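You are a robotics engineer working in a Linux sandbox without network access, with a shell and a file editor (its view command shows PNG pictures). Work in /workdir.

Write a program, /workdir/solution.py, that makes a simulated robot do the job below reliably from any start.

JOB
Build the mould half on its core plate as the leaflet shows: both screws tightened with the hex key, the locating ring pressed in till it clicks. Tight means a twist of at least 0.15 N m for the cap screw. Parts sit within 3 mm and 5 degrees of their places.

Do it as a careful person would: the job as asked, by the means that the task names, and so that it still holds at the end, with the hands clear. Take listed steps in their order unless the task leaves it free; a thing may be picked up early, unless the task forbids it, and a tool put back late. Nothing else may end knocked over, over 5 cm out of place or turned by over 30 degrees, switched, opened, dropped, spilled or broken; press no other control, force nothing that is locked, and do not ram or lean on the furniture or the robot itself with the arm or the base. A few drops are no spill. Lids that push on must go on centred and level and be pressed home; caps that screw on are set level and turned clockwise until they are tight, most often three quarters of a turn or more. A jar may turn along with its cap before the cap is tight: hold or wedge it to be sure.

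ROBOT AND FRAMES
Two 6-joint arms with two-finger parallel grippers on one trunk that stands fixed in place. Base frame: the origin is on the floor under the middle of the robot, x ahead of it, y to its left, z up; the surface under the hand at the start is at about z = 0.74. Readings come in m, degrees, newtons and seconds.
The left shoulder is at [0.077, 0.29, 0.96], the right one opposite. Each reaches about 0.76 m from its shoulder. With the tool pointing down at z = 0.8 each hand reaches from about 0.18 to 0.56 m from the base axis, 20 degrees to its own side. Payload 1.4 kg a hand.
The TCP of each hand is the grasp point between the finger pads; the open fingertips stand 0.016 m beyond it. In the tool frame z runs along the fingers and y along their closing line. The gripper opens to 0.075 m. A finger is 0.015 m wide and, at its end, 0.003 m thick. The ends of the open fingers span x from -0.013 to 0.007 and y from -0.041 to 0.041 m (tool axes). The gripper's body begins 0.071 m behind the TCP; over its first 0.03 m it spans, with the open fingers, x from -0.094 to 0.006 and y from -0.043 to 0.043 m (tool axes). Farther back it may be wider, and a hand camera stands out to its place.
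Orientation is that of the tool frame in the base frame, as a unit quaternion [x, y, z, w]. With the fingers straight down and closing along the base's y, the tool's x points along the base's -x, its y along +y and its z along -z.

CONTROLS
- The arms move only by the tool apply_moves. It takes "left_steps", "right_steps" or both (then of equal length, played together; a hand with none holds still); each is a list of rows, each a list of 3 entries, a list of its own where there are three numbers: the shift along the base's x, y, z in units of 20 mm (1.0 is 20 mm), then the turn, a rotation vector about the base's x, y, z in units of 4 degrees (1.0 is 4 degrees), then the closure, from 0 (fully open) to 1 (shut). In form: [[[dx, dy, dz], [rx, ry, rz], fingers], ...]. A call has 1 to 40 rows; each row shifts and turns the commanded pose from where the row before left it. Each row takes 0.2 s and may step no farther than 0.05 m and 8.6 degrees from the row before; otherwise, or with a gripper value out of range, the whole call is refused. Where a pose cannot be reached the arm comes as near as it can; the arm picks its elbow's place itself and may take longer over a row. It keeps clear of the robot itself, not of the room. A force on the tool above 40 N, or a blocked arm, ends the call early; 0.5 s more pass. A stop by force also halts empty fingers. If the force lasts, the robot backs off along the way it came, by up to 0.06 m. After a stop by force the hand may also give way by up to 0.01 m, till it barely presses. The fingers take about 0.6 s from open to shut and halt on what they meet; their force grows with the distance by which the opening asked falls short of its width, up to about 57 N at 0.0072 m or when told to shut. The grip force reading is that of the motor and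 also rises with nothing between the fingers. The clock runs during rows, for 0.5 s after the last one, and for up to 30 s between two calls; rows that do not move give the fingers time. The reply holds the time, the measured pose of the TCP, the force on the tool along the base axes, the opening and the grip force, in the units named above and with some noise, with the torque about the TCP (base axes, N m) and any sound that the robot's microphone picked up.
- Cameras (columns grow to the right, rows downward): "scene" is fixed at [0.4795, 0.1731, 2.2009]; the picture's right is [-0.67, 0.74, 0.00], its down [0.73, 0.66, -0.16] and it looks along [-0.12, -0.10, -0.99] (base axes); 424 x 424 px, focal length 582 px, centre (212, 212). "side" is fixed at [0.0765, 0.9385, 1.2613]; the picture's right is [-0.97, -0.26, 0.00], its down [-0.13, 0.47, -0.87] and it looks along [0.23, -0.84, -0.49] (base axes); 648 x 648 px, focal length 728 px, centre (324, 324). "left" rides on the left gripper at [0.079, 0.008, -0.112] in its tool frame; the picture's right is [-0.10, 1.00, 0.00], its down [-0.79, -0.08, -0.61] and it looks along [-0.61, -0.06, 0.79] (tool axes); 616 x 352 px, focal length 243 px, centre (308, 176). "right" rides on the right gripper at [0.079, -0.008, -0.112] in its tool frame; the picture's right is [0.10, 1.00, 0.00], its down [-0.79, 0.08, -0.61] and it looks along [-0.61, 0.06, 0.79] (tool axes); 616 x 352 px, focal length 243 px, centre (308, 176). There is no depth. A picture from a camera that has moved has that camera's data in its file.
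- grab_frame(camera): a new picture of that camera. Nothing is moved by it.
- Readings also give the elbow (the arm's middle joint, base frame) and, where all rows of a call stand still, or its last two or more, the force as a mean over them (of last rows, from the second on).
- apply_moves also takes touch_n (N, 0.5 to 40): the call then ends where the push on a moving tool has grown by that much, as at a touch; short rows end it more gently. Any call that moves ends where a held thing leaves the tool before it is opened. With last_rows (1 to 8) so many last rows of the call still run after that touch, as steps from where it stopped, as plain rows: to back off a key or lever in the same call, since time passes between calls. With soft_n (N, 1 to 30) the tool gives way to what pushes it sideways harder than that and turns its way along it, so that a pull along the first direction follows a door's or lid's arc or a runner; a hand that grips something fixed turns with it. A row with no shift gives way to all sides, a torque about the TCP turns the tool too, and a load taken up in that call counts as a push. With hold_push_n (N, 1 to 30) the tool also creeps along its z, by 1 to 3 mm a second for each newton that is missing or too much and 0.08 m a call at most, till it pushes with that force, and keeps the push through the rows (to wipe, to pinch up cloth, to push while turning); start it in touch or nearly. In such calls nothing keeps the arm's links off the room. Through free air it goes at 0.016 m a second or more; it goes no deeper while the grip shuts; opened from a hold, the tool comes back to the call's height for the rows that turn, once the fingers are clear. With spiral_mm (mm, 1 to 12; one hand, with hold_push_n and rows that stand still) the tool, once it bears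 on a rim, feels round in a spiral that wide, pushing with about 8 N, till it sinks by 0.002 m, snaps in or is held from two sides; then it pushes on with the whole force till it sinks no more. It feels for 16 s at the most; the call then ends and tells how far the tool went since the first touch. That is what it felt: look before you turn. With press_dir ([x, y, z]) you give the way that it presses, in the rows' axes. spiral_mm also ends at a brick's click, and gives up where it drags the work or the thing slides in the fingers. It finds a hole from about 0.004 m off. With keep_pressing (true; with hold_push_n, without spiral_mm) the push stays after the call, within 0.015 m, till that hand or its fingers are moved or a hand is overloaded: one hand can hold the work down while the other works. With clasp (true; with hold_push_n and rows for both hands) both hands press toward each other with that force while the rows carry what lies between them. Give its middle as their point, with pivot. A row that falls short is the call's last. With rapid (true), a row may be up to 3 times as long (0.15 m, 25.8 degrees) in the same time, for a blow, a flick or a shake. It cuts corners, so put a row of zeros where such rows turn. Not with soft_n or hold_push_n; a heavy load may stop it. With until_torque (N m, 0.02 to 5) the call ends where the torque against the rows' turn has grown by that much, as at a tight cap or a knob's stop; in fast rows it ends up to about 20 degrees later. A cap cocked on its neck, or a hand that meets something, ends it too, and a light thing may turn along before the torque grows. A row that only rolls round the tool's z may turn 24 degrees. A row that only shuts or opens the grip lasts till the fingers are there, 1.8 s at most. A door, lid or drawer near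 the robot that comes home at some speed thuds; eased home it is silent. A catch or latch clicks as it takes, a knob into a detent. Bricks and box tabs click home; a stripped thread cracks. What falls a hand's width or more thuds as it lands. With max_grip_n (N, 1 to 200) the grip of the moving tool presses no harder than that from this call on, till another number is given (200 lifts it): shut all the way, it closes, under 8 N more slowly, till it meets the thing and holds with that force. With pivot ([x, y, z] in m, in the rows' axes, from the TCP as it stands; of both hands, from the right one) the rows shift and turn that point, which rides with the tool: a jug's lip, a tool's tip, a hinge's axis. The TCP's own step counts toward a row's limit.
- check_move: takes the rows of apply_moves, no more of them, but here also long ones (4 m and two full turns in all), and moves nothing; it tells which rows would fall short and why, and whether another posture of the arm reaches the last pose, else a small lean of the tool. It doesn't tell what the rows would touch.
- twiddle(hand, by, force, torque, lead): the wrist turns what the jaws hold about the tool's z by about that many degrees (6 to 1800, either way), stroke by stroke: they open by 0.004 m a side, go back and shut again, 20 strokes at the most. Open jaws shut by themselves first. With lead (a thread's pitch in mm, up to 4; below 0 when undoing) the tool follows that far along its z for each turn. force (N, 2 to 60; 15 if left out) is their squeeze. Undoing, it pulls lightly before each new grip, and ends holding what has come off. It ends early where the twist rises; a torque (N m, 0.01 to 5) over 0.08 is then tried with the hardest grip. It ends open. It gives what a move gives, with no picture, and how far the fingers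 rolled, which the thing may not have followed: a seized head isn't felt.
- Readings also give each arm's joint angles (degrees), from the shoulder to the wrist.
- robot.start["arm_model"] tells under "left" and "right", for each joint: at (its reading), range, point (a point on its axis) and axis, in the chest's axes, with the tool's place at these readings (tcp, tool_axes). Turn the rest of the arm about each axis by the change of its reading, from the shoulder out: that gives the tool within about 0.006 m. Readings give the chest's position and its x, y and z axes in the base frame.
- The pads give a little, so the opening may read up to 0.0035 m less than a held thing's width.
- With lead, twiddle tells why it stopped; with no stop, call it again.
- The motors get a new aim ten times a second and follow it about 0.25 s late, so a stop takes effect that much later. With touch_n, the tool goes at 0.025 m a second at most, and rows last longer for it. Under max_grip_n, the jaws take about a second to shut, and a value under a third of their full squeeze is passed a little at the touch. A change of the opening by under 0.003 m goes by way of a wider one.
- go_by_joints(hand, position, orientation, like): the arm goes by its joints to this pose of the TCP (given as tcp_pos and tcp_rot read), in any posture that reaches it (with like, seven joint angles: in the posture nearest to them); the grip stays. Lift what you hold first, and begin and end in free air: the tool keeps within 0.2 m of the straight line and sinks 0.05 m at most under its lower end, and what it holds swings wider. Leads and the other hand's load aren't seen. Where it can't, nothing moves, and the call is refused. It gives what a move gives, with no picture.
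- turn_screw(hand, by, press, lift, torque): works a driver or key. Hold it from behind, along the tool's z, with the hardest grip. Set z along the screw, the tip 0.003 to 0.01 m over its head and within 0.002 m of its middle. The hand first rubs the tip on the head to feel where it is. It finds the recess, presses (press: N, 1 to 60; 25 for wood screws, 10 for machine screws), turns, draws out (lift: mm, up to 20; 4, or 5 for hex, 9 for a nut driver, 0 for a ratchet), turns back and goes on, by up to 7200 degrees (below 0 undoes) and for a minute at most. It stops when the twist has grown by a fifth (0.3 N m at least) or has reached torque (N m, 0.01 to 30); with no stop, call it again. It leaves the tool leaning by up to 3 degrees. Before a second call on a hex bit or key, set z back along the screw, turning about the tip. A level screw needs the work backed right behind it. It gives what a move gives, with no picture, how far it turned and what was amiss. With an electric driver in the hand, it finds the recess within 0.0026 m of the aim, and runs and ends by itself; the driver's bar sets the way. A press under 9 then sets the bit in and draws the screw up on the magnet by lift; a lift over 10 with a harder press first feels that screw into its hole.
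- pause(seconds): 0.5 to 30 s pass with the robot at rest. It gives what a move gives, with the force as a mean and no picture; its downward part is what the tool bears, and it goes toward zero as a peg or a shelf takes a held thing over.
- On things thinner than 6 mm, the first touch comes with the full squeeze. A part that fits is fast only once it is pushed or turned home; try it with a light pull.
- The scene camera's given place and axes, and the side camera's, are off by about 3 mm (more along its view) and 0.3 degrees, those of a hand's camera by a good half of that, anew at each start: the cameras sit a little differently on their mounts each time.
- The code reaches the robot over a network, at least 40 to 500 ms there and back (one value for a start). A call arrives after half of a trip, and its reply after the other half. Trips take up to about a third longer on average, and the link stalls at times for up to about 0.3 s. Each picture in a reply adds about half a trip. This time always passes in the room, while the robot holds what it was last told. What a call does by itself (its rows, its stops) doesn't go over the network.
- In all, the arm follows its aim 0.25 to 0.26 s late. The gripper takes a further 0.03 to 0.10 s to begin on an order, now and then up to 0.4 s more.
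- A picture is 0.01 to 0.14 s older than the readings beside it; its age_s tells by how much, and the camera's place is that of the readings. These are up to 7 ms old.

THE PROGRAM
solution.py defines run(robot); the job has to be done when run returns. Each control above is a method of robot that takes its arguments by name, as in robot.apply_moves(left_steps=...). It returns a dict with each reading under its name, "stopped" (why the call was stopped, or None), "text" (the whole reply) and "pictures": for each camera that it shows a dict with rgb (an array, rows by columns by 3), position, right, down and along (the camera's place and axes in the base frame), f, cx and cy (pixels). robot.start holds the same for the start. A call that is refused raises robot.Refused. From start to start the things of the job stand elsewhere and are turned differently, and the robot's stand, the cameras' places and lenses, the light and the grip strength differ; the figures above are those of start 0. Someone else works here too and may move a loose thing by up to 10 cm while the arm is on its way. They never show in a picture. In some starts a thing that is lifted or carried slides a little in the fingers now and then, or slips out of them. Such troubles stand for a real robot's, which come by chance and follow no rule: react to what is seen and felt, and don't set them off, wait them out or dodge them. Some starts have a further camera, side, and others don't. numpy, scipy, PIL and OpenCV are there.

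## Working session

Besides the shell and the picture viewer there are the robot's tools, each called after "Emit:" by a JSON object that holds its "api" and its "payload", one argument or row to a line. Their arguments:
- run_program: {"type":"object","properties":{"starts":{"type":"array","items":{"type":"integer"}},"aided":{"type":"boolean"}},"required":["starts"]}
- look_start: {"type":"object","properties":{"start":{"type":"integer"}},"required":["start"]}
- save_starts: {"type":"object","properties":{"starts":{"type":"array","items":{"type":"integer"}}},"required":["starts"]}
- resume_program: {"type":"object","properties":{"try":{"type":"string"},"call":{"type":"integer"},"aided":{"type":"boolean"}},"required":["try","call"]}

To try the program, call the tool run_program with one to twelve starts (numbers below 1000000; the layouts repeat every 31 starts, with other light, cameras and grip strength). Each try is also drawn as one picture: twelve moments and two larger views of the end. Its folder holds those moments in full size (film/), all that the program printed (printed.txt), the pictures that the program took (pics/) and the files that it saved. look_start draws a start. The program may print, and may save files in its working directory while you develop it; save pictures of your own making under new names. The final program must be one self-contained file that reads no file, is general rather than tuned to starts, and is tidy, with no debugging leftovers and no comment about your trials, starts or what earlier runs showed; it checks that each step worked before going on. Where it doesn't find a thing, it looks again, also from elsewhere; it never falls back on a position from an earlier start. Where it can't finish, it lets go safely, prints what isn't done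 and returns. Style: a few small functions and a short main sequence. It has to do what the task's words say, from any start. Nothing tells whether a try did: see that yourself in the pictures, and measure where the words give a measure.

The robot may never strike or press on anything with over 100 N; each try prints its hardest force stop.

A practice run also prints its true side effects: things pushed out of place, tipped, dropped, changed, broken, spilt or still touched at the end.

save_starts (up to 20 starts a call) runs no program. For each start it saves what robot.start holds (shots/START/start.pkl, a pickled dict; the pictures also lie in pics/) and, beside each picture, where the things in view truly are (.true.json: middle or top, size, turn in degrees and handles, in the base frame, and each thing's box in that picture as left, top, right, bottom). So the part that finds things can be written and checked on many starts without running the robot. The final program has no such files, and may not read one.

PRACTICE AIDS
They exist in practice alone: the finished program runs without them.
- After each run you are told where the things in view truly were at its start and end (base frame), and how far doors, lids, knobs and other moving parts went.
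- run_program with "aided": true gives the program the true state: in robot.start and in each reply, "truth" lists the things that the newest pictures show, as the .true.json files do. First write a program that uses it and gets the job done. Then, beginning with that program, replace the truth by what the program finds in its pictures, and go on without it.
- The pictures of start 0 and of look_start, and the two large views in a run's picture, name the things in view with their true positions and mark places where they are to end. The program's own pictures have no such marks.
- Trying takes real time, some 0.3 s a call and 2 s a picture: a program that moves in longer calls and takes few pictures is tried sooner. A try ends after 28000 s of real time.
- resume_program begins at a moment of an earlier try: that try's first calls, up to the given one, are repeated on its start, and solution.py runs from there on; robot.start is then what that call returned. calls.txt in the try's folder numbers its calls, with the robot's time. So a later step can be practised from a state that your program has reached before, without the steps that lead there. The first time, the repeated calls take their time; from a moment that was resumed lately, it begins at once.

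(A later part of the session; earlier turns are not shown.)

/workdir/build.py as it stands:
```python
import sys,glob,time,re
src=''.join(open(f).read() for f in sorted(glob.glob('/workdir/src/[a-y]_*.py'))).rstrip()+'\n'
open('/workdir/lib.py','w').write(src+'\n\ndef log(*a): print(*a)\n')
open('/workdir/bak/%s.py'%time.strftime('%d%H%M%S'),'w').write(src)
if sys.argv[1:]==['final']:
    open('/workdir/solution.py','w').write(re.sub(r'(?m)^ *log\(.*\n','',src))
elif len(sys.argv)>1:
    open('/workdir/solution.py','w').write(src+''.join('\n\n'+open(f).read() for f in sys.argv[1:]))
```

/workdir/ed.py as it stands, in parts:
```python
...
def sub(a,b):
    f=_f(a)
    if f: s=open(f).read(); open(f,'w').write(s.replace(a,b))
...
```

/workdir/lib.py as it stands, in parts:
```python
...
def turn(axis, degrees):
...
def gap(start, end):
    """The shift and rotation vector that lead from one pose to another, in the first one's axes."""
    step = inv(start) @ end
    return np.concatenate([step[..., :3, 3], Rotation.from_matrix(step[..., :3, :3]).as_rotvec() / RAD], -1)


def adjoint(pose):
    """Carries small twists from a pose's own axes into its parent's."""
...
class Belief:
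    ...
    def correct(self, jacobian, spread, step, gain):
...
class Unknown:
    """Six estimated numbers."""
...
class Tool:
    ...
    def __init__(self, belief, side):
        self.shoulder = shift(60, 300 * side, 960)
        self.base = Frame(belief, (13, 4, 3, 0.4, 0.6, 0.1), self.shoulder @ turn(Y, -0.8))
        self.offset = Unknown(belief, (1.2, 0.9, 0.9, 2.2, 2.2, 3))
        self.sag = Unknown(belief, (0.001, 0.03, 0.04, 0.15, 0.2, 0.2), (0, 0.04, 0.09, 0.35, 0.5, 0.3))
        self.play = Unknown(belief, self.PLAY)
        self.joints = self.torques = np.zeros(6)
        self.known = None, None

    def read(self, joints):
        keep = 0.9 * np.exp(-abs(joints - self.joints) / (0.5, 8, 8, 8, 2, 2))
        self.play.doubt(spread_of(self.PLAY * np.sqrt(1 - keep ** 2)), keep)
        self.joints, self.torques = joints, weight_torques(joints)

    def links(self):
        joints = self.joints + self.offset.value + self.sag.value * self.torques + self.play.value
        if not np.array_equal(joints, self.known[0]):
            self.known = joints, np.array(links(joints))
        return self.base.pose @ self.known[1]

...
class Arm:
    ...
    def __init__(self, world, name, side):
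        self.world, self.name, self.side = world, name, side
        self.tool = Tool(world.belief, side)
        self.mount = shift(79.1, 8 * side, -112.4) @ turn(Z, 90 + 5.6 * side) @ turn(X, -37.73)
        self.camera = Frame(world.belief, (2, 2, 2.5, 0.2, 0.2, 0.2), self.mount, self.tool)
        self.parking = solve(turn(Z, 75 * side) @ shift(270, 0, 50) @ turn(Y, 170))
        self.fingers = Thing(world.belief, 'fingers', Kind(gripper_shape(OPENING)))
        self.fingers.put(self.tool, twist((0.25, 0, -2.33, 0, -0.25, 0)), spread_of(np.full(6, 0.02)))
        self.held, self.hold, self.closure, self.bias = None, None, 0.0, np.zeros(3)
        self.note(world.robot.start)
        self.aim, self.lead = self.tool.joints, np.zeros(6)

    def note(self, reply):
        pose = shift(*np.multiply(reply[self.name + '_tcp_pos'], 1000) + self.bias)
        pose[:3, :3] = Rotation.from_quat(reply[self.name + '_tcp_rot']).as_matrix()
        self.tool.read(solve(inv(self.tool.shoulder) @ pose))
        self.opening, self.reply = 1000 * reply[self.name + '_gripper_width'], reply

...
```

```bash
cd /workdir; cat src/e_terrain.py src/h_plan.py src/i_handle.py
```

```text
# ---------------------------------------------------------------- keeping clear

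BEAM = Shape([box(245, 864, 800, 856, 44)] + [rod(55, 856, 1000, 60, 300 * side) for side in BOTH])
LINK_SHAPES = {1: Shape([box(75, 100, -40, 305)]), 2: Shape([box(80, 85, -40, 285, -55)]),
               3: Shape([box(100, 85, -35, 110)]), 5: Shape([rod(32, -35, 70)])}


def camera_shape(side):
    cube = carry(shift(79.1, 8 * side, -112.4) @ turn(Y, -37.7), box(24, 26, -25, 0)[0])
    return Shape([(cube, []), box(110, 20, -138, -122, 30, 5 * side)])


def skin(shape, pitch):
    """Points spread over the faces of a shape."""
    points = []
    for corners in shape.solids:
        for a, b, c in corners[ConvexHull(corners).simplices]:
            count = int(max(norm(b - a), norm(c - a)) / pitch * 1.5) + 1
            i, j = np.triu_indices(count + 1)
            points.append(a + np.outer(i / count, b - a) + np.outer(1 - j / count, c - a))
    points = np.vstack([shape.corners] + points)
    return points[np.unique(np.round(points / pitch), axis=0, return_index=True)[1]]


@functools.lru_cache(maxsize=None)
def hand_points(opening, side):
    """Points on the hand, its wrist and its camera, in tool axes."""
    gripper = gripper_shape(opening)
    fine, coarse = skin(gripper, 4), skin(gripper, 10)
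    wrist = Shape([rod(33, -135, -100, -44.3), rod(52, -215, -135, -44.3)])
    tips = [(x, way * (opening / 2 + y), 17) for x in (-8.5, 6.3) for way in BOTH for y in (0, 2.7)]
    return np.vstack([tips, gripper.corners, fine[fine[:, Z] > -5], coarse[(coarse[:, Z] <= -5) & (coarse[:, Z] > -100)],
                      skin(camera_shape(side), 14), skin(wrist, 28)]).astype('f4')


class Terrain:
    """Height maps of all that stands around, grown by several margins."""
    MARGINS, PRICES = (1, 3, 7, 16), (1000, 6, 2, 0.5)
    CORNER, SIZE = np.array([-300, -1000]), (2000, 1300)

    def __init__(self, items):
        self.maps = np.full((len(self.MARGINS), *self.SIZE), TABLE, 'i2')
        solids = [carry(pose, corners) for shape, pose in items for corners in shape.solids]
        for corners in sorted(solids, key=lambda c: c[:, Z].max()):
            hull = cv2.convexHull(np.round(corners[:, :2] - self.CORNER).astype('i4'))
            for heights, margin in zip(self.maps, self.MARGINS):
                cv2.fillConvexPoly(heights, hull, int(corners[:, Z].max()))
                cv2.polylines(heights, [hull], True, int(corners[:, Z].max()), 2 * margin - 1)

    def cells(self, points):
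        columns = np.clip((points[..., X] + 0.5 - self.CORNER[X]).astype('i4'), 0, self.SIZE[1] - 1)
        return columns + self.SIZE[1] * np.clip((points[..., Y] + 0.5 - self.CORNER[Y]).astype('i4'), 0, self.SIZE[0] - 1)

    def height(self, points, grown=0):
        return self.maps[grown].take(self.cells(points))

    def cost(self, poses, points):
        """The price of nearness for each tool pose; the fingertips need no margin below them."""
        world = carry(poses.astype('f4'), points.astype('f4'))
        cells = self.cells(world)
        share = np.clip((norm(points[:, ::2] - (0, 12), axis=1) - 15) / 50, 0, 1).astype('f4')
        total, near = np.zeros(len(poses)), np.arange(len(poses))
        for heights, margin, price in list(zip(self.maps, self.MARGINS, self.PRICES))[::-1]:
            near = near[(heights.take(cells[near]) + (margin + 2) * share - 0.7 > world[near, :, Z]).any(1)]
            total[near] += price
        return total


def strain(joints):
    """The price of being near the joints' limits or at full stretch."""
    room = np.minimum(joints - JOINT_LOW, JOINT_HIGH - joints) - (0, 0, 8, 1, 2, 2)
    return np.where(room < 0, 1000, (4, 4, 25, 4, 4, 4) * np.exp(-abs(room) / (6, 6, 9, 6, 6, 6))).sum(-1)


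def glide(corners, pace):
    """Joint angles row by row through given ones, easing in and out; pace is the longest step."""
    fine = np.vstack([np.linspace(a, b, 20) for a, b in zip(corners, corners[1:])])
    poses = links(fine)[-1]
    steps = gap(poses[:-1], poses[1:])
    clock = np.r_[0, np.cumsum(np.maximum(norm(steps[:, :3], axis=1) / pace, norm(steps[:, 3:], axis=1) / 7.5))]
    speed = np.minimum(1, 0.4 * np.arange(1, int(clock[-1] + 2.6) + 1))
    times = np.cumsum(np.minimum(speed, speed[::-1]))
    return np.transpose([np.interp(times / times[-1] * clock[-1], clock, column) for column in fine.T])



# ---------------------------------------------------------------- choosing grips

Grip = collections.namedtuple('Grip', 'pinch pose width opening price')
DROPS = np.array([0, 2, 5, 8, 10.5, 12, 14, 18])
REGRIP = 7
STEEP = (0, -12, 10, 20, 30, 38, 45, 52, 58, 64)
ASKEW = (-165, -150, -135, -115, -100, -85, -70, -55, -45, -35, -25, 72, 85, 100, 115, 135, 150, 165, 180)


def fingertips(tilt):
    """For fingers that lean so far and end on a level: the height of their pads, and the tool's pose from there."""
    cos, sin = np.cos(tilt * RAD), np.sin(tilt * RAD)
    return shift(z=5.6 * abs(cos) + max(6.3 * sin, -8.5 * sin)), turn(Y, 180 - tilt) @ shift(z=-11.5)


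def grips(thing):
    """The ways to hold a thing; pinch lies upright between the fingertips, pose is the tool's."""
    found = []
    for number, (width, height, yaw, offsets) in enumerate(thing.kind.pinches):
        backs = (0, 2.8) if not thing.upright and width < 15 else (0,)
        for x, tilt, back in itertools.product(offsets, STEEP if thing.upright else STEEP + ASKEW, backs):
            pads, tool = fingertips(tilt)
            pinch = turn(Z, yaw) @ shift(x, 0, height) @ pads
            if height > 0 or abs(tilt) > 110:
                found.append(Grip(pinch, pinch @ tool @ shift(z=-back), width, min(OPENING, width + (14 if thing.round else 20)),
                                  number + abs(x) / 4 + 3 * (width > 60) + back))
    return found


def access(arm, terrain, poses, grip, rise, drops=DROPS[:1]):
    """The prices of holding a thing at poses and above them, for each height at which it is let go."""
    tools = poses @ grip.pose
    leaning = (np.arccos(np.clip(-tools[:, Z, Z], -1, 1)) / RAD / 35) ** 2 + 1000 * (abs(tools[:, Z, Y]) > 0.2)
    return (arm.price(shift(z=drops) @ tools[:, None], terrain, grip.opening) + 0.3 * drops
            + (arm.strain(shift(z=rise) @ tools) + leaning + grip.price / 2)[:, None])


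def headroom(thing):
    """How far a thing has to rise to come free."""
    return thing.kind.gates[0] + 15 if thing.parent else 20


def seating(thing, base, seat):
    """The price, for an arm and a grip, of putting a thing into a seat on another one."""
    return lambda arm, grip, terrain: access(arm, terrain, base.pose @ seat @ thing.symmetries, grip,
                                             thing.kind.gates[0] + 15, DROPS).min()


def plan(world, thing, use):
    """An arm, a grip and a turn of the thing that suit its use, and a stop for a new grip if it needs one."""
    terrain, ways = world.terrain(thing), list(itertools.product(world.arms, grips(thing)))

    def prices(pose, rise):
        return np.array([access(arm, terrain, pose @ thing.symmetries, grip, rise)[:, 0] for arm, grip in ways])
    taking = prices(thing.pose, headroom(thing))
    using = np.array([use(arm, grip, terrain) for arm, grip in ways]) + RANDOM.uniform(0, 2 * world.setbacks, len(ways))
    stops, onward = [None], using[None]
    if (taking.min(1) + using).min() > using.min() + REGRIP + 3:
        stops += rack_stops(world, thing) + table_stops(world, thing, terrain, attitudes(thing))
        there = np.array([prices(stop, 35).min(1) for stop in stops[1:]]).reshape(-1, len(ways))
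        for _ in range(3):
            onward = np.vstack([using, there + REGRIP + (there + onward.min(0)).min(1, keepdims=True)])
    totals = taking.min(1) + onward
    if totals.min() >= 1000:
        peer(world, thing.pose[:3, 3])
        raise Trouble(f'no arm can bring the {thing.name} to its place')
    stop, way = np.unravel_index(totals.argmin(), totals.shape)
    log('plan', thing.name, ways[way][0].name, 'tilt %.0f x %.0f w %d' % (np.degrees(np.arctan2(-ways[way][1].pose[2, 0], -ways[way][1].pose[2, 2])), ways[way][1].pinch[0, 3], ways[way][1].width), 'price %.1f take %.1f use %.1f' % (totals.min(), taking[way].min(), using.min()), 'RELAY %s' % stops[stop][:3, 3] if stop else '')
    return *ways[way], thing.symmetries[taking[way].argmin()], stops[stop]


def rack_stops(world, thing):
    """The poses in which a thing from the rack can be put back into its hole."""
    if world.rack not in thing.holes or not world.rack.known:
        return []
    return list(world.rack.pose @ thing.holes[world.rack] @ turn(Z, np.arange(0, 180, 180 if thing.round else 30)))


def attitudes(thing):
    """How a thing may be set down. One that has toppled may be let go leaning, to tip over into the next rest."""
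    leans = (11, -11, 100)[:2 + (thing.pose[Z, Z] < -0.9)] if thing.kind.falls and thing.name not in RACK_PLACES else ()
    if thing.upright:
        return thing.rests(thing.name in RACK_PLACES)
    return thing.rests(True) + [thing.resting(turn(Y, lean)) for lean in leans]


def table_stops(world, thing, terrain, rests, count=16):
    """Poses on free table, amid the places where things have stood, in which a thing can be set down."""
    stops, shoulders = [], np.array([flat(arm.tool.shoulder[:3, 3]) for arm in world.arms])
    first, second = (shoulders[abs(shoulders - flat(t.pose[:3, 3])).argmin()] for t in (thing, world.core))
    for rest in rests:
        corners = carry(rest, thing.shape.corners)
        spots = RANDOM.dirichlet(np.full(len(world.spots), 0.15), 1500) @ world.spots
        poses = shift(spots.real, spots.imag, TABLE) @ turn(Z, RANDOM.uniform(0, 360, len(spots)))
        ground = skin(Shape([box(*np.ptp(corners, axis=0)[:2] + 50, 0, 1, *corners.mean(0)[:2])]), 12)
        free = (terrain.height(carry(poses, ground)) == TABLE).all(1)
        awkward = np.maximum(abs(abs(spots - first) - 430), abs(abs(spots - second) - 430))
        order = np.argsort(awkward + RANDOM.uniform(0, 2000, len(spots)) * (awkward > 110) + RANDOM.uniform(0, 4000, len(spots)))
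        stops += list(poses[order[free[order]][:count]] @ rest)
    return stops


# ---------------------------------------------------------------- taking and setting down

def confirm(arm, thing, grip=None):
    """Looks whether a thing is still where it was, with room for a grip."""
    before = thing.pose
    arm.world.look(arm, thing, [] if thing.parent else [nudged(thing)])
    log('  confirm', thing.seen, thing.match and np.array(thing.match[2:]), gap(before, thing.pose)) if not thing.seen or thing.match.support < .6 or norm(gap(before, thing.pose)[:3]) > 1 else 0
    if not thing.known or norm(gap(before, thing.pose)) > 12:
        raise Moved(f'the {thing.name} is not where it was')
    if grip and arm.price(shift(z=[2]) @ thing.pose @ grip.pose, arm.world.terrain(thing), grip.opening - 4)[0] >= 1000:
        raise Moved(f'there is no room to take the {thing.name}')


def take(arm, thing, grip, turned):
    """Grips a thing and lifts it free."""
    thing.rebase(turned)
    above = carry(thing.pose, thing.shape.corners)[:, Z].max() - (thing.pose @ grip.pinch)[Z, 3] + 16
    arm.closure = 1 - grip.opening / OPENING
    arm.travel(shift(z=above + 35) @ thing.pose @ grip.pose)
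    confirm(arm, thing, grip)
    for _ in range(3):
        arm.settle(arm.straight(shift(z=above) @ thing.pose @ grip.pose, 12))
        confirm(arm, thing, grip)
        if norm((arm.tool.pose - thing.pose @ grip.pose)[:2, 3]) < 1.8:
            break
    arm.lower(thing.pose @ grip.pose)
    arm.grip(0)
    log('  width %.1f' % arm.opening, gap(thing.pose @ grip.pinch, arm.tool.pose @ inv(grip.pose) @ grip.pinch))
    if not -4 < arm.opening - grip.width < 2:
        arm.grip(grip.opening)
        arm.rise(above)
        thing.lose()
        raise Trouble(f'the fingers missed the {thing.name}')
    lift = headroom(thing)
    note_grip(arm, thing, grip)
    arm.rise(lift + 8)
    check_hold(arm)


def note_grip(arm, thing, grip):
    """From now on the thing rides with the tool; the jaws have centred and squared it."""
    squared = np.array([0, 1, 0, 1, 0, 1])
    thing.attach(arm.tool)
    thing.rebase(grip.pinch)
    thing.local = thing.local @ twist(gap(thing.local, inv(grip.pose) @ grip.pinch) * squared)
    thing.doubt(spread_of((0.4, 0.4, 0.3, 0.8, 1.2 + 2 * thing.fallen, 0.6)), keep=1 - squared)
    thing.rebase(inv(grip.pinch))
    arm.held, arm.hold, thing.fallen = thing, grip, False


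def check_hold(arm):
    """Looks how the held thing sits in the fingers: it may have slid down or swung."""
    thing, before = arm.held, arm.held.local
    swung = Jolt(np.zeros(6), spread_of((0.3, 0.3, 0.3, 2, 1.5, 0.5), arm.hold.pinch))
    arm.world.look(arm, thing, [swung, along(-thing.pose[Z, :3], 10)])
    log('  hold', thing.seen, thing.match and np.array(thing.match[2:]), gap(before, thing.local)) if not thing.seen or thing.match.support < .55 or norm(gap(before, thing.local)) > .9 else 0


def line_up(arm, target, height, tolerance=0.8):
    """Brings the held thing to a height over its target, as exactly as the camera shows."""
    thing = arm.held
    for attempt in range(7):
        pose = shift(z=height) @ target() @ inv(thing.local)
        if norm((pose - arm.tool.pose)[:2, 3]) > 25 or norm(gap(pose, arm.tool.pose)[3:]) > 25:
            arm.travel(shift(z=20) @ pose, settle=True)
        elif attempt or norm(gap(pose, arm.tool.pose)) > 2:
            arm.settle(arm.straight(pose, 10))
        check_hold(arm)
        miss = gap(shift(z=height) @ target(), thing.pose)
        aside = norm(miss[:2]) + abs(miss[5]) * RAD * thing.shape.size[X] / 3
        if aside < tolerance * 1.25 ** attempt and abs(miss[Z]) < 4:
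            log('  line', attempt, miss) if attempt > 2 else 0
            return
    raise Trouble(f'the {thing.name} cannot be lined up')


def wiggle(arm, target, radius, force):
    """Moves the held thing round in growing circles, tapping it down."""
    thing = arm.held
    foot = target() @ shift(z=gap(target(), thing.pose)[Z] - 0.5)
    phase = np.arange(26) * 0.8
    size = radius * np.minimum(np.linspace(0.2, 1.15, 26), np.linspace(8, 0, 26))
    swings = np.c_[np.cos(phase), np.sin(phase), 0 * phase, 0.2 * np.cos(0.6 * phase), 0.2 * np.sin(0.6 * phase),
                   0.4 * np.sin(1.45 * phase)]
    path = arm.tool.joints_for(foot @ twist(swings * size[:, None]) @ inv(thing.local))
    pushes = itertools.cycle((force, force, 0))
    arm.follow([arm.pressing(joints, foot[:3, 3], push) for joints, push in zip(path, pushes)])


def sink(arm, target, floor, enough):
    """Lowers the held thing gate by gate, working it in where it catches; gives the height that it gets to."""
    thing, stuck = arm.held, 0
    height = gap(target(), thing.pose)[Z]
    while height > (enough if stuck else floor + 1.8) and stuck < 4:
        gate = next((gate for gate in thing.kind.gates if gate < height + 4.5), 0)
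        aim = max(min(gate, height + 2) - 7, height - (7 if stuck else 25), floor - 1)
        arm.follow(arm.straight(target() @ shift(z=aim - 0.5) @ inv(thing.local), 3))
        log('  sink to %.0f' % aim, gap(target(), thing.pose))
        if gap(target(), thing.pose)[Z] > aim + 2.8:
            wiggle(arm, target, 2.5 + 1.3 * stuck, 1.6 + 0.3 * stuck)
            log('  wiggled', gap(target(), thing.pose))
        before, height = height, gap(target(), thing.pose)[Z]
        stuck = stuck + 1 if height > before - 1.5 else 0
    return height


def let_go(arm, parent, local, spread, jolts=()):
    """Opens the fingers, rises, and sees whether the thing is where it should now be."""
    thing, arm.held = arm.held, None
    thing.put(parent, local, spread)
    thing.seen = None
    arm.relax()
    arm.grip(arm.hold.opening)
    arm.rise(50, 10)
    arm.world.look(arm, thing, jolts)
    log('  left', thing.seen, thing.match and np.array(thing.match[2:]), gap(local, thing.local))
    for _ in range(2):
        if not thing.seen and thing.known:
            peer(arm.world, carry(thing.pose, thing.shape.solids[0]).mean(0), thing, jolts)
            log('  peered', thing.seen, thing.match and np.array(thing.match[2:]), gap(local, thing.local))
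    if not thing.seen:
        thing.lose()


def best_turn(arm, pose, rise, drops):
    """The turn of the held thing, and the height for letting go, that suit the arm best at a pose."""
    thing = arm.held
    slid = shift(z=max(0, rotate(pose, (inv(thing.local) - arm.hold.pose)[:3, 3])[Z]))
    prices = access(arm, arm.world.terrain(), slid @ pose @ thing.symmetries, arm.hold, rise, drops)
    turned, drop = np.unravel_index(prices.argmin(), prices.shape)
    log('  PRICE', prices.min()) if prices.min() > 100 else 0
    return thing.symmetries[turned], drops[drop]


def set_down(arm, stop):
    """Puts the held thing on the table or into the rack."""
    thing, rack = arm.held, arm.world.rack
    if carry(stop, thing.shape.corners)[:, Z].min() > TABLE + 3:
        return fit(arm, rack, inv(rack.pose) @ stop)
    stop = stop @ best_turn(arm, stop, 20, DROPS[:1])[0]
    line_up(arm, lambda: stop, 14, 4)
    arm.lower(shift(z=-0.5) @ stop @ inv(thing.local))
    thing.lost = thing.fallen = stop[Z, Z] < 0.999 or rack in thing.holes
    let_go(arm, None, stop, spread_of(ON_TABLE, level_axes(stop)))


def fit(arm, base, seat):
    """Puts the held thing into its seat on another one."""
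    thing, gates = arm.held, arm.held.kind.gates
    thing.holes[base] = seat

    def target():
        if not base.known:
            raise Trouble(f'the {base.name} is not where it was')
        return base.pose @ seat @ turned @ shift(*aside * arm.hold.pinch[:3, X])
    for aside in (0, 2, -2):
        turned, _ = best_turn(arm, base.pose @ seat, gates[0] + 15, DROPS)
        line_up(arm, target, gates[0] + 7)
        drop = best_turn(arm, base.pose @ seat, gates[0] + 15, DROPS)[1]
        enough = np.clip(gates[-1] - 4, drop + 2.5, drop + 8)
        height = sink(arm, target, drop, enough)
        if height < max(enough, gates[0] - 25, 5) and norm(gap(target(), thing.pose)[:2]) < 10:
            return let_go(arm, base, seat @ turned, IN_HOLE, [along((0, 0, 1), max(height, 0) + 4)])
        arm.relax()
        arm.rise(gates[0] + 14 - height, 4)
        thing.doubt(spread_of((0.5, 0.2, 0.5, 1, 2.5, 0.3), arm.hold.pinch))
    raise Trouble(f'the {thing.name} does not go in')


def press(world, thing, force):
    """Presses on a thing's top with the fingertips, and looks how far it has gone."""
    opening = {'locating ring': 21, 'return spring': 11, 'core insert': 9}.get(thing.name, 0 if thing.round else 20)
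    top, terrain = thing.pose @ shift(z=thing.shape.top), world.terrain(thing)
    poses = (top @ thing.symmetries[:, None] @ [np.matmul(*fingertips(tilt)) for tilt in STEEP]).reshape(-1, 4, 4)
    prices = np.array([arm.price(shift(z=1) @ poses, terrain, opening) + 8 * poses[:, Z, Z]
                       + norm(arm.tool.shoulder - top) / 100 for arm in world.arms])
    if prices.min() > 900:
        raise Trouble(f'no hand can press on the {thing.name}')
    arm, pose = world.arms[prices.min(1).argmin()], poses[prices.min(0).argmin()]
    arm.closure = 1 - opening / OPENING
    arm.travel(shift(z=35) @ pose)
    for _ in range(2):
        world.look(arm)
        arm.settle(arm.straight(shift(z=9) @ pose, 10))
    arm.follow(arm.straight(shift(z=-2) @ pose, 3))
    touching = arm.tool.joints_for(shift(z=-2) @ pose)
    log('  touch', (arm.tool.pose - pose)[:3, 3])
    arm.follow(np.linspace(arm.aim, arm.pressing(touching, top[:3, 3], force), 12))
    log('  press', force, (arm.tool.pose - pose)[:3, 3], arm.reply[arm.name + '_ft_force'])
    arm.follow(glide([arm.aim, touching], 10))
    arm.rise(45)
    thing.doubt(spread_of((0.1, 0.1, 2.5, 0.3, 0.3, 0)))
    world.look(arm)
    log('  pressed', thing.seen, thing.local[:3, 3])


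def shove(world, plate):
    """Pushes a plate that is hard to reach along the table to where it is easier; False if that doesn't pay."""
    terrain, options = world.terrain(plate), []

    def taking(places):
        return np.min([access(arm, terrain, places @ turned, grip, 20)[:, 0]
                       for arm, grip, turned in itertools.product(world.arms, grips(plate), plate.symmetries)], 0)
    now = taking(plate.pose[None])[0]
    for side in plate.pose @ turn(Z, np.array([90, -90])) @ shift(45, 0, 1.5) if now > 25 else ():
        pushes = side @ shift(-np.arange(0, 100, 5))
        places = pushes[:-3] @ inv(side) @ plate.pose
        free = (terrain.height(carry(places, plate.shape.edges[:, :3]), 1) == TABLE).all(1).cumprod()
        prices = np.convolve(taking(places) + 1000 * (1 - free), (0.5, 0.5), 'valid')
        for arm, yaw, tilt in itertools.product(world.arms, (0, 180), STEEP + (-25, -35, -45)):
            way = pushes[:prices.argmin() + 4] @ turn(Z, yaw) @ np.matmul(*fingertips(tilt))
            hindrance = arm.price(np.r_[shift(z=35) @ way[:1], way], terrain, 40).max()
            options.append((prices.min() + hindrance / (1 if hindrance >= 1000 else 3) + abs(tilt) / 30, arm, way))
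    price, arm, way = min(options, key=lambda option: option[0], default=(now, None, None))
    if price > min(now, 1000) - 12:
        return False
    log('shove', len(way), now, price, way[-1][:2, 3] - way[0][:2, 3])
    arm.closure = 1 - 40 / OPENING
    arm.travel(shift(z=35) @ way[0], settle=True)
    confirm(arm, plate)
    arm.lower(way[0])
    arm.follow(arm.straight(way[-1], 4))
    arm.follow(arm.straight(shift(z=45) @ way[-3], 8))
    plate.lost = True
    world.look(arm)
    return True


def put_back(arm):
    """Returns the held thing to the rack if it came from there, or else sets it down on free table."""
    thing, world, terrain = arm.held, arm.world, arm.world.terrain()
    rests = thing.rests(True) + attitudes(thing) + [thing.resting(np.eye(4))]
    for stops in itertools.chain([rack_stops(world, thing)] * 2, (table_stops(world, thing, terrain, [r]) for r in rests)):
        prices = [access(arm, terrain, stop @ thing.symmetries, arm.hold, 35).min() for stop in stops]
        if arm.held and min(prices, default=1000) < 1000:
            try:
                return set_down(arm, stops[np.argmin(prices + 2 * np.sign(np.arange(len(stops))))])
            except Trouble as trouble:
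                print(trouble)
                arm.draw_clear()
    raise Trouble(f'the {thing.name} could not be put down')


def free_hands(world):
    """Draws the hands clear and puts back what they hold."""
    for arm in world.arms:
        arm.draw_clear()
        if arm.held:
            put_back(arm)


def fetch(world, things, use):
    """Takes one of some equal things in a grip that suits its use, setting it down on the way if need be."""
    for arm in world.arms:
        if arm.held in things and use(arm, arm.hold, world.terrain()) < 25:
            return arm
    free_hands(world)
    for _ in range(12):
        thing = find(world, things)
        try:
            if thing.flat and not thing.parent and shove(world, thing):
                continue
            arm, grip, turned, stop = plan(world, thing, use)
            take(arm, thing, grip, turned)
            if stop is None:
                return arm
            set_down(arm, stop)
        except Moved as news:
            print(news)
    raise Trouble(f'the {things[0].name} cannot be taken')


def find(world, things):
    """The first of some equal things that is known; what is missing of them, or the core plate, is looked for."""
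    for wanted in (world.core, *(thing.parent or thing for thing in things)):
        search(world, lambda: wanted.known, wanted.pose[:3, 3])
    thing = next((thing for thing in things if thing.known), None)
    if not thing or not world.core.known:
        raise Trouble(f'the {things[0].name if world.core.known else world.core.name} cannot be found')
    return thing
```

```bash
cd /workdir; cat src/j_screw.py src/k_main.py; cat rb.py; cat ev.sh; cat lg.sh
```

```text
# ---------------------------------------------------------------- turning the screws

SOCKET, PITCH, HOME = 5.5, 1.25, 16.8
TIGHT = 0.32  # N m as read: the twist that the job asks for, and more than the joints' friction on top
SPANS = (186, 126, 66)  # whole sixths of a turn and the key's play in the socket


def socket_of(screw):
    """Where the key's tip stands when it is in a screw."""
    return shift(*(screw.pose @ shift(z=screw.shape.top - SOCKET))[:3, 3])


def is_in(key, screw):
    x, y, z = gap(socket_of(screw), key.pose)[:3]
    log('  in?', np.array([x, y, z]))
    return abs(z) < 2.7 and np.hypot(x, y) < 5.5


def best_stroke(screw, arm, grip, terrain):
    """The price of the best stroke with the key, the yaw at which it starts, and how far it turns."""
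    yaws = np.arange(360, 0, -3)
    prices = np.tile(access(arm, terrain, socket_of(screw) @ turn(Z, yaws), grip, 14)[:, 0], 2)
    poor_view = 25 * (grip.width > 60) + 25 * (grip.pose[Z, X] > -0.45) + 5 * (grip.pose[Z, X] < -0.88)
    options = []
    for span in SPANS:
        worst = np.lib.stride_tricks.sliding_window_view(prices, span // 3 + 1)[:len(yaws)].max(1)
        options.append((worst.min() + poor_view + 2000 / span - 10, yaws[worst.argmin()], span))
    return min(options)


def turning(arm, foot, angles, force):
    """The path that turns the key clockwise about its tip, pressing it down."""
    return [arm.pressing(arm.tool.joints_for(foot @ turn(Z, -angle) @ inv(arm.held.local)), foot[:3, 3], force)
            for angle in angles]


def key_angle(arm, foot):
    return (30 - gap(foot, arm.held.pose)[5]) % 360 - 30


def key_twist(arm):
    return abs(arm.reply[arm.name + '_moment'][Z])


def sweep(arm, foot, end, force):
    """Turns the key on to an angle, and in small steps once it meets resistance; True if the screw is tight."""
    start = key_angle(arm, foot)
    try:
        arm.follow(turning(arm, foot, np.linspace(start, end, int(abs(end - start) / 5) + 2), force), until_torque=0.7 * TIGHT)
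        if key_twist(arm) < TIGHT / 2:
            return False
    except Stopped as stop:
        if 'torque' not in str(stop):
            raise
    for angle in key_angle(arm, foot) + np.arange(1.2, 14, 1.2):
        arm.follow(turning(arm, foot, [angle] * 3, 4))
        log('  twist %.0f' % angle, arm.reply[arm.name + '_moment'])
        if key_twist(arm) > TIGHT:
            return True
    return False


def land(arm, foot):
    """Sets the key's tip on the screw's head and presses lightly."""
    path = arm.straight(foot @ shift(z=SOCKET - 2) @ inv(arm.held.local), 3)
    arm.follow([*path, *(arm.pressing(path[-1], foot[:3, 3], force) for force in (0.8, 1.6, 2.5, 2.5))])


def turn_back(arm, foot):
    """Draws the key out of the screw and turns it back above it."""
    angle, lift = key_angle(arm, foot) - 5, SOCKET + 8
    path = turning(arm, foot, [angle + 3, angle], 0)
    arm.follow(path + [turning(arm, foot @ shift(z=height), [angle], 0)[0] for height in np.linspace(3, lift + 1, 4)])
    for _ in range(2):
        if gap(foot, arm.held.pose)[Z] < SOCKET + 3:
            log('  sticks', gap(foot, arm.held.pose))
            arm.rise(10, 5)
    arm.settle(glide([arm.aim] + turning(arm, foot @ shift(z=lift), np.linspace(angle, 0, 12), 0), 30))


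def tighten(world, screw):
    """Turns a screw with the hex key, stroke by stroke, till it is tight."""
    arm = fetch(world, world.named('hex key'), lambda *way: best_stroke(screw, *way)[0])
    key, (_, start, span) = arm.held, best_stroke(screw, arm, arm.hold, world.terrain())
    log('stroke', _, start, span)
    gripped, felt, misses = key.local, None, 0

    def foot():
        """Where to aim the key's tip: as the camera shows it, or as it was felt when it last went in."""
        aside = (0, 0) if felt is None else np.clip(gap(felt, key.local)[:2], -3.5, 3.5)
        return socket_of(screw) @ turn(Z, start) @ shift(*aside)
    screw.doubt(spread_of((0.2, 0.2, 1.5, 0.1, 0.1, 0)))
    for count in range(8 + 2900 // span):
        key.doubt(spread_of((0.4, 0.05, 0.4, 0.3, 0.8 + misses, 0.3), arm.hold.pinch))
        screw.doubt(spread_of((0.1, 0.1, 0.3 + misses, 0.1, 0.1, 0)))
        line_up(arm, foot, SOCKET + 8)
        land(arm, foot())
        aimed, direct, tight = gap(socket_of(screw) @ turn(Z, start), foot())[:2], is_in(key, screw), False
        if count and not direct:
            wiggle(arm, foot, 3 + 1.3 * misses, 3.2)
        if not direct and not is_in(key, screw):
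            tight = sweep(arm, foot() @ shift(z=SOCKET - 2), 62, 3.2)
        if is_in(key, screw):
            found = aimed if direct else 0.3 * aimed - 0.7 * gap(key.pose, socket_of(screw))[:2]
            felt, misses = key.local @ shift(*-found), 0
            tight = tight or sweep(arm, foot() @ shift(z=-1), span, 2)
            screw.local = shift(z=max(-PITCH * (span - 6) / 360, HOME - screw.local[Z, 3])) @ screw.local
        else:
            felt, misses, tight = None, misses + 1, False
        log('STROKE', count, misses, 'direct' if direct else 'search', 'aim', aimed, 'key', gap(gripped, key.local)[[0, 1, 2, 4]], 'screw', screw.local[:3, 3], 'end', gap(foot(), key.pose)[:3], tight)
        turn_back(arm, foot())
        if tight:
            return check_screw(arm, screw)
        if misses == 5 or norm(gap(gripped, key.local)[:3]) > 11:
            raise Trouble('the hex key needs a new grip')
    raise Trouble('the cap screw does not get tight')


def check_screw(arm, screw):
    """Sees that a screw's head has come down on the clamp plate; the last twist may have turned the mould."""
    core = screw.parent
    core.doubt(spread_of((3, 3, 0, 0, 0, 5)))
    screw.put(core, shift(*screw.local[:2, 3], HOME), IN_HOLE)
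    arm.world.look(arm, screw, [along((0, 0, 1), 9)])
    log('  screw ends', screw.seen, screw.local[:3, 3], screw.match and np.array(screw.match[2:]))
    if screw.local[Z, 3] > HOME + 2:
        raise Trouble('the cap screw sticks before it is down')


# ---------------------------------------------------------------- the job

STACK = ('core insert', 'support plate', 'return spring', 'pin retainer', 'sprue puller', 'ejector pin',
         'ejector plate', 'spacer block', 'clamp plate', 'cap screw')


def get_bearings(world):
    """Finds the things and learns the arms' errors."""
    world.look()
    park_arms(world)
    for thing in world.known():
        thing.lost = bool(thing.match and thing.match.share < 0.85 and not thing.parent)
    world.look()
    for arm in world.arms:
        large = [t for t in world.known() if t.shape.size[X] > 100 and t is not world.leaflet]
        if large:
            mark = min(large, key=lambda t: norm((t.pose - arm.tool.shoulder)[:2, 3]) - 250 * (t is world.core))
            calibrate(arm, carry(mark.pose, mark.shape.solids[0]).mean(0))
        survey(arm)
    search(world, lambda: all(thing.known for thing in world.things[1:]))
    world.spots = np.array([flat(t.pose[:3, 3]) for t in world.known() if t is not world.leaflet])


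def install(world, name, seat):
    """Puts one part into its seat on the core plate and sees that it sits there."""
    spare, core = [thing for thing in world.named(name) if not thing.fitted], world.core
    slack = 7 if name in ('cap screw', 'locating ring') else 2.2
    for _ in range(4):
        find(world, spare)
        there = [thing for thing in spare if thing.sits(core, seat, 99)]
        for thing in there:
            if thing.sits(core, seat, 12) and not thing.sits(core, seat, slack):
                press(world, thing, 5)
            thing.fitted = thing.sits(core, seat, slack)
            if thing.fitted:
                return
        fit(fetch(world, there or spare, seating(spare[0], core, seat)), core, seat)
    raise Trouble(f'the {name} does not sit in its place')


def press_ring(world):
    """Sets the locating ring in and presses it, harder and harder, till it has clicked."""
    ring = world.named('locating ring')[0]
    for force in (10, 16, 22):
        ring.fitted = False
        install(world, ring.name, ring.kind.seats[0])
        press(world, ring, force)
        if ('snap' in world.sounds or 'click' in world.sounds) and ring.seen is not False:
            return
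        if ring.seen is False:
            ring.lose()
    raise Trouble('the locating ring does not click')


def persist(world, step, *arguments):
    """Tries a step several times; True once it has worked."""
    for attempt in range(6):
        world.setbacks = attempt
        try:
            if attempt:
                free_hands(world)
            step(world, *arguments)
            return True
        except (Trouble, world.robot.Refused) as trouble:
            log('TROUBLE')
            print(trouble)
    return False


def run(robot):
    world = World(robot)
    steps = [('finding the parts', get_bearings)]
    steps += [(f'fitting the {name}', install, name, seat) for name in STACK for seat in KINDS[name].seats]
    steps += [('tightening a cap screw', tighten, screw) for screw in world.named('cap screw')]
    steps += [('putting the hex key back', free_hands), ('pressing the locating ring in', press_ring)]
    while steps and persist(world, *steps[0][1:]):
        steps.pop(0)
    persist(world, free_hands)
    persist(world, park_arms)
    print('Not done: ' + ', '.join(step[0] for step in steps) if steps else 'The mould half is built.')
"""rb.py run.. : replays the bearings; saves estimates"""
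from rp import *
lib.log=lambda *a:L.append(a)
for run in sys.argv[1:]:
    L=[]; S=[]; last=int(glob.glob(f'runs/{run}/state_01_*')[0].split('_')[-1][:-4]); N=sum(v[0]<=last for v in views(run)); seen=set()
    for i,(w,arm) in zip(range(min(N,30)),replay(run)):
        if i==1:
            for t in w.known(): t.lost=bool(t.match and t.match.share<.85 and not t.parent)
        w.look(arm,discover=i<2)
        if arm: S+=[t.match[2:] for t in w.known() if t.seen is not None and t.match and not t.parent and t is not w.leaflet]
    S=np.array(S); s=w.robot.start; E=[]
    for t in s['truth']:
        c=[x.pose[:2,3]-np.array(t['centre'][:2])*1e3 for x in w.named(t['name']) if x.known]
        if c: E.append(min(c,key=norm))
    E=np.array(E); E=E[norm(E,axis=1)<40]
    R=[np.r_[a.tool.offset.value,gap(a.tool.shoulder,a.tool.base.local),a.tool.sag.value,gap(a.mount,a.camera.local)] for a in w.arms]
    pickle.dump(R,open(f'/tmp/rb_{run}.pkl','wb'))
    print(run[4:],'sup %.2f low %d/%d surprise %.1f max %.0f'%(S[:,0].mean(),(S[:,0]<.55).sum(),len(S),S[:,2].mean(),S[:,2].max()),'err',E.mean(0).round(1),E.std(0).round(1),flush=True)
# events of a run: ev.sh 010 [pattern]
for d in runs/$1*; do echo "## $d $(tail -1 $d/out.txt)"; awk -v P="${2:-HEARD|jolt}" '/=== STEP/{s=$4" "$6" "$7; next} /^\[/{n=$1} (/^\[/ && $0~P) || (!/^\[/ && !/^END/ && !/^ /){l=$0; gsub(/  +/," ",l); if(l!=p) print (s!=ls?"<"s"> ":"") (/^\[/?"":n" ") substr(l,1,75); p=l; ls=s}' $d/out.txt; done
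# lg.sh run from to
awk -v a=$2 -v b=$3 '/^\[/{n=substr($1,2)+0} n>=a&&n<=b' runs/$1/out.txt | sed 's/  */ /g; s/\[ /[/g; s/ \]/]/g' | sed -E 's/(-?[0-9]+\.[0-9])[0-9]+/\1/g' | cut -c1-${4:-110}
```

```bash
cd /workdir; cat ed.py; cat rp.py; ls runs | tail -30 | tr '\n' ' '; python build.py; R=$(ls runs | grep '^013' | tr '\n' ' '); (time python rb.py $R) 2>&1 | tail -20
```

```text
import glob
def _f(a):
    fs=[f for f in glob.glob('/workdir/src/*.py')+['/workdir/dev.py','/workdir/x_main.py'] if a in open(f).read()]
    if len(fs)==1 and open(fs[0]).read().count(a)==1: return fs[0]
    print('EDIT FAILED',fs,a[:90])
def sub(a,b):
    f=_f(a)
    if f: s=open(f).read(); open(f,'w').write(s.replace(a,b))
def between(a,b,new):
    f=_f(a)
    if f:
        s=open(f).read(); i=s.index(a); j=s.find(b,i+1) if b else len(s)
        if j<0: print('EDIT FAILED end',b); open('/tmp/failed.txt','w').write(new)
        else: open(f,'w').write(s[:i]+new+s[j:])
import os; os.environ['OPENBLAS_NUM_THREADS']='1'
import lib; from lib import *; import pickle,json,time,sys,glob
from mont import mont
np.set_printoptions(precision=2,suppress=True,linewidth=190,legacy='1.25'); cv2.setNumThreads(1)
def load(run):
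    f=open(glob.glob(f'/workdir/runs/{run}/rec.pkl')[0],'rb')
    while True:
        try: yield pickle.load(f)
        except Exception: return
def draw(pic,items,k=2,g=.7,n=3000):
    im=cv2.resize((255*(pic.rgb[...,::-1]/255.)**g).astype('u1'),None,fx=k,fy=k,interpolation=cv2.INTER_CUBIC)
    for o,sh,M in items:
        E,_=pic.outline(sh,M,o,n)
        for u in (pic.trace(M,E)[0]+.5+.5j)*k: im[int(u.imag),int(u.real)]=(0,255,0)
    return im
def drawall(w,pic,cam,k=2): return draw(pic,[(t,t.shape,inv(cam.pose)@t.pose) for t in w.known()],k)
def truthT(t): return shift(t['centre'][0]*1e3,t['centre'][1]*1e3,t['foot_top_z'][0]*1e3)@turn(Z,t['yaw'])
class Fake:
    def __init__(s,start): s.start=s.cur=start
    def grab_frame(s,camera): return s.cur
def replay(run):
    L=load(run); r=Fake(next(L)[2]); w=World(r); arms={a.name:a for a in w.arms}
    for n,kw,o in L:
        if n=='grab_frame': r.cur=o; yield w,arms.get(kw['camera'])
        else:
            for a in w.arms:
                if a.name+'_steps' in kw: a.note(o); a.aim=a.tool.joints
def crop(p,sh,M,size=330,over=True,g=.6,pad=1.25):
    u=p.pixels(carry(M,sh.corners)); c=complex(u.real.max()+u.real.min(),u.imag.max()+u.imag.min())/2; k=size/(pad*max(np.ptp(u.real),np.ptp(u.imag)))
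    im=cv2.warpAffine((255*(p.rgb[...,::-1]/255.)**g).astype('u1'),np.array([[k,0,size/2-k*c.real],[0,k,size/2-k*c.imag]]),(size,size),flags=cv2.INTER_CUBIC)
    if over:
        for v in (p.trace(M,p.outline(sh,M,None,3000)[0])[0]-c)*k+size/2*(1+1j): cv2.circle(im,(round(v.real),round(v.imag)),0,(0,255,0),-1)
    return im
def pics(run,want=None):
    return {i:next(iter(o['pictures'].values())) for i,(n,kw,o) in enumerate(load(run)) if n=='grab_frame' and (want is None or i in want)}
def views(run):
    f=open(glob.glob(f'/workdir/runs/{run}/views.pkl')[0],'rb')
    while True:
        try: yield pickle.load(f)
        except Exception: return
def blocked(d,v):
    p=Picture(d)
    if v[2]: p.block('g',gripper_shape(round(v[2][0])),v[2][1],1.2)
    for j,t in enumerate(v[4]): p.block(j,KINDS[t[0]].shape,t[1],-.6)
    return p
008_start4 009_start13 009_start22 009_start4 010_start1 010_start13 010_start14 010_start17 010_start22 010_start25 010_start4 010_start5 010_start7 010_start9 011_start10 011_start12 011_start13 011_start16 011_start18 011_start20 011_start23 011_start25 011_start29 011_start4 011_start5 011_start6 012_start25 013_start14 013_start25 013_start7 Traceback (most recent call last):
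  File "/workdir/rb.py", line 5, in <module>
    L=[]; S=[]; last=int(glob.glob(f'runs/{run}/state_01_*')[0].split('_')[-1][:-4]); N=sum(v[0]<=last for v in views(run)); seen=set()
                         ~~~~~~~~~~~~~~~~~~~~~~~~~~~~~~~~~~~^^^
IndexError: list index out of range

real	0m0.291s
user	0m0.243s
sys	0m0.040s
```

```bash
cd /workdir; (python rb.py 010_start14 010_start7 010_start25 010_start17 > /tmp/a1 & python rb.py 011_start10 011_start29 011_start6 011_start4 > /tmp/a2; wait); cat /tmp/a1 /tmp/a2
python - <<'EOF'
from ed import *
sub("""(13, 4, 3, 0.4, 0.6, 0.1), self.shoulder @ turn(Y, -0.8))
        self.offset = Unknown(belief, (1.2, 0.9, 0.9, 2.2, 2.2, 3))""","""(20, 4, 3, 0.4, 0.6, 0.1), self.shoulder @ turn(Y, -0.8))
        self.offset = Unknown(belief, (1.2, 0.9, 0.9, 3.5, 2.2, 3))""")
sub("""    def links(self):
        joints = self.joints""","""    def anchor(self):
        \"\"\"However wrong the angles are, the fingertips begin within some millimetres of where they are read.\"\"\"
        jacobian, gain = adjoint(inv(self.pose)) @ self.jacobian(), np.diag([1, 1, 1, 0, 0, 0]) / 7 ** 2
        spread, miss = jacobian @ self.base.belief.cov @ jacobian.T, gap(self.pose, self.shoulder @ links(self.joints)[-1])
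        self.base.belief.correct(jacobian, spread, inv(inv(spread) + gain) @ gain @ miss, gain)

    def links(self):
        joints = self.joints""")
sub("""        self.note(world.robot.start)
""","""        self.note(world.robot.start)
        self.tool.anchor()
""")
EOF
python build.py;  (python rb.py 010_start14 010_start7 010_start25 010_start17 > /tmp/a1 & python rb.py 011_start10 011_start29 011_start6 011_start4 > /tmp/a2; wait); cat /tmp/a1 /tmp/a2
```

```text
start14 sup 0.74 low 8/87 surprise 3.7 max 15 err [ 0.5 -2.4] [1.4 1. ]
start7 sup 0.82 low 1/70 surprise 3.2 max 14 err [-0.7  0.7] [2.1 0.9]
start10 sup 0.87 low 0/66 surprise 1.9 max 10 err [0.6 1.7] [0.3 0.9]
start29 sup 0.85 low 0/68 surprise 2.5 max 9 err [ 1.5 -6.4] [0.6 0.9]
start6 sup 0.83 low 0/44 surprise 2.2 max 16 err [-4.4 -4.6] [0.5 1.4]
start4 sup 0.87 low 0/51 surprise 2.9 max 12 err [0.6 7.1] [1.5 0.7]
start14 sup 0.74 low 8/83 surprise 4.1 max 45 err [ 0.8 -1.6] [1.2 1. ]
start7 sup 0.82 low 1/70 surprise 3.1 max 14 err [-0.5  0.6] [2.1 0.9]
start10 sup 0.87 low 0/66 surprise 1.5 max 5 err [0.8 1.5] [0.3 1.2]
start29 sup 0.85 low 0/68 surprise 2.6 max 8 err [ 1.9 -6.1] [0.6 0.9]
start6 sup 0.83 low 0/50 surprise 2.0 max 10 err [-4.  -4.5] [0.4 1.1]
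start4 sup 0.87 low 0/51 surprise 3.0 max 12 err [0.5 6.7] [1.4 0.7]Traceback (most recent call last):
  File "/workdir/rb.py", line 5, in <module>
    L=[]; S=[]; last=int(glob.glob(f'runs/{run}/state_01_*')[0].split('_')[-1][:-4]); N=sum(v[0]<=last for v in views(run)); seen=set()
                         ~~~~~~~~~~~~~~~~~~~~~~~~~~~~~~~~~~~^^^
IndexError: list index out of range
Traceback (most recent call last):
  File "/workdir/rb.py", line 5, in <module>
    L=[]; S=[]; last=int(glob.glob(f'runs/{run}/state_01_*')[0].split('_')[-1][:-4]); N=sum(v[0]<=last for v in views(run)); seen=set()
                         ~~~~~~~~~~~~~~~~~~~~~~~~~~~~~~~~~~~^^^
IndexError: list index out of range
```

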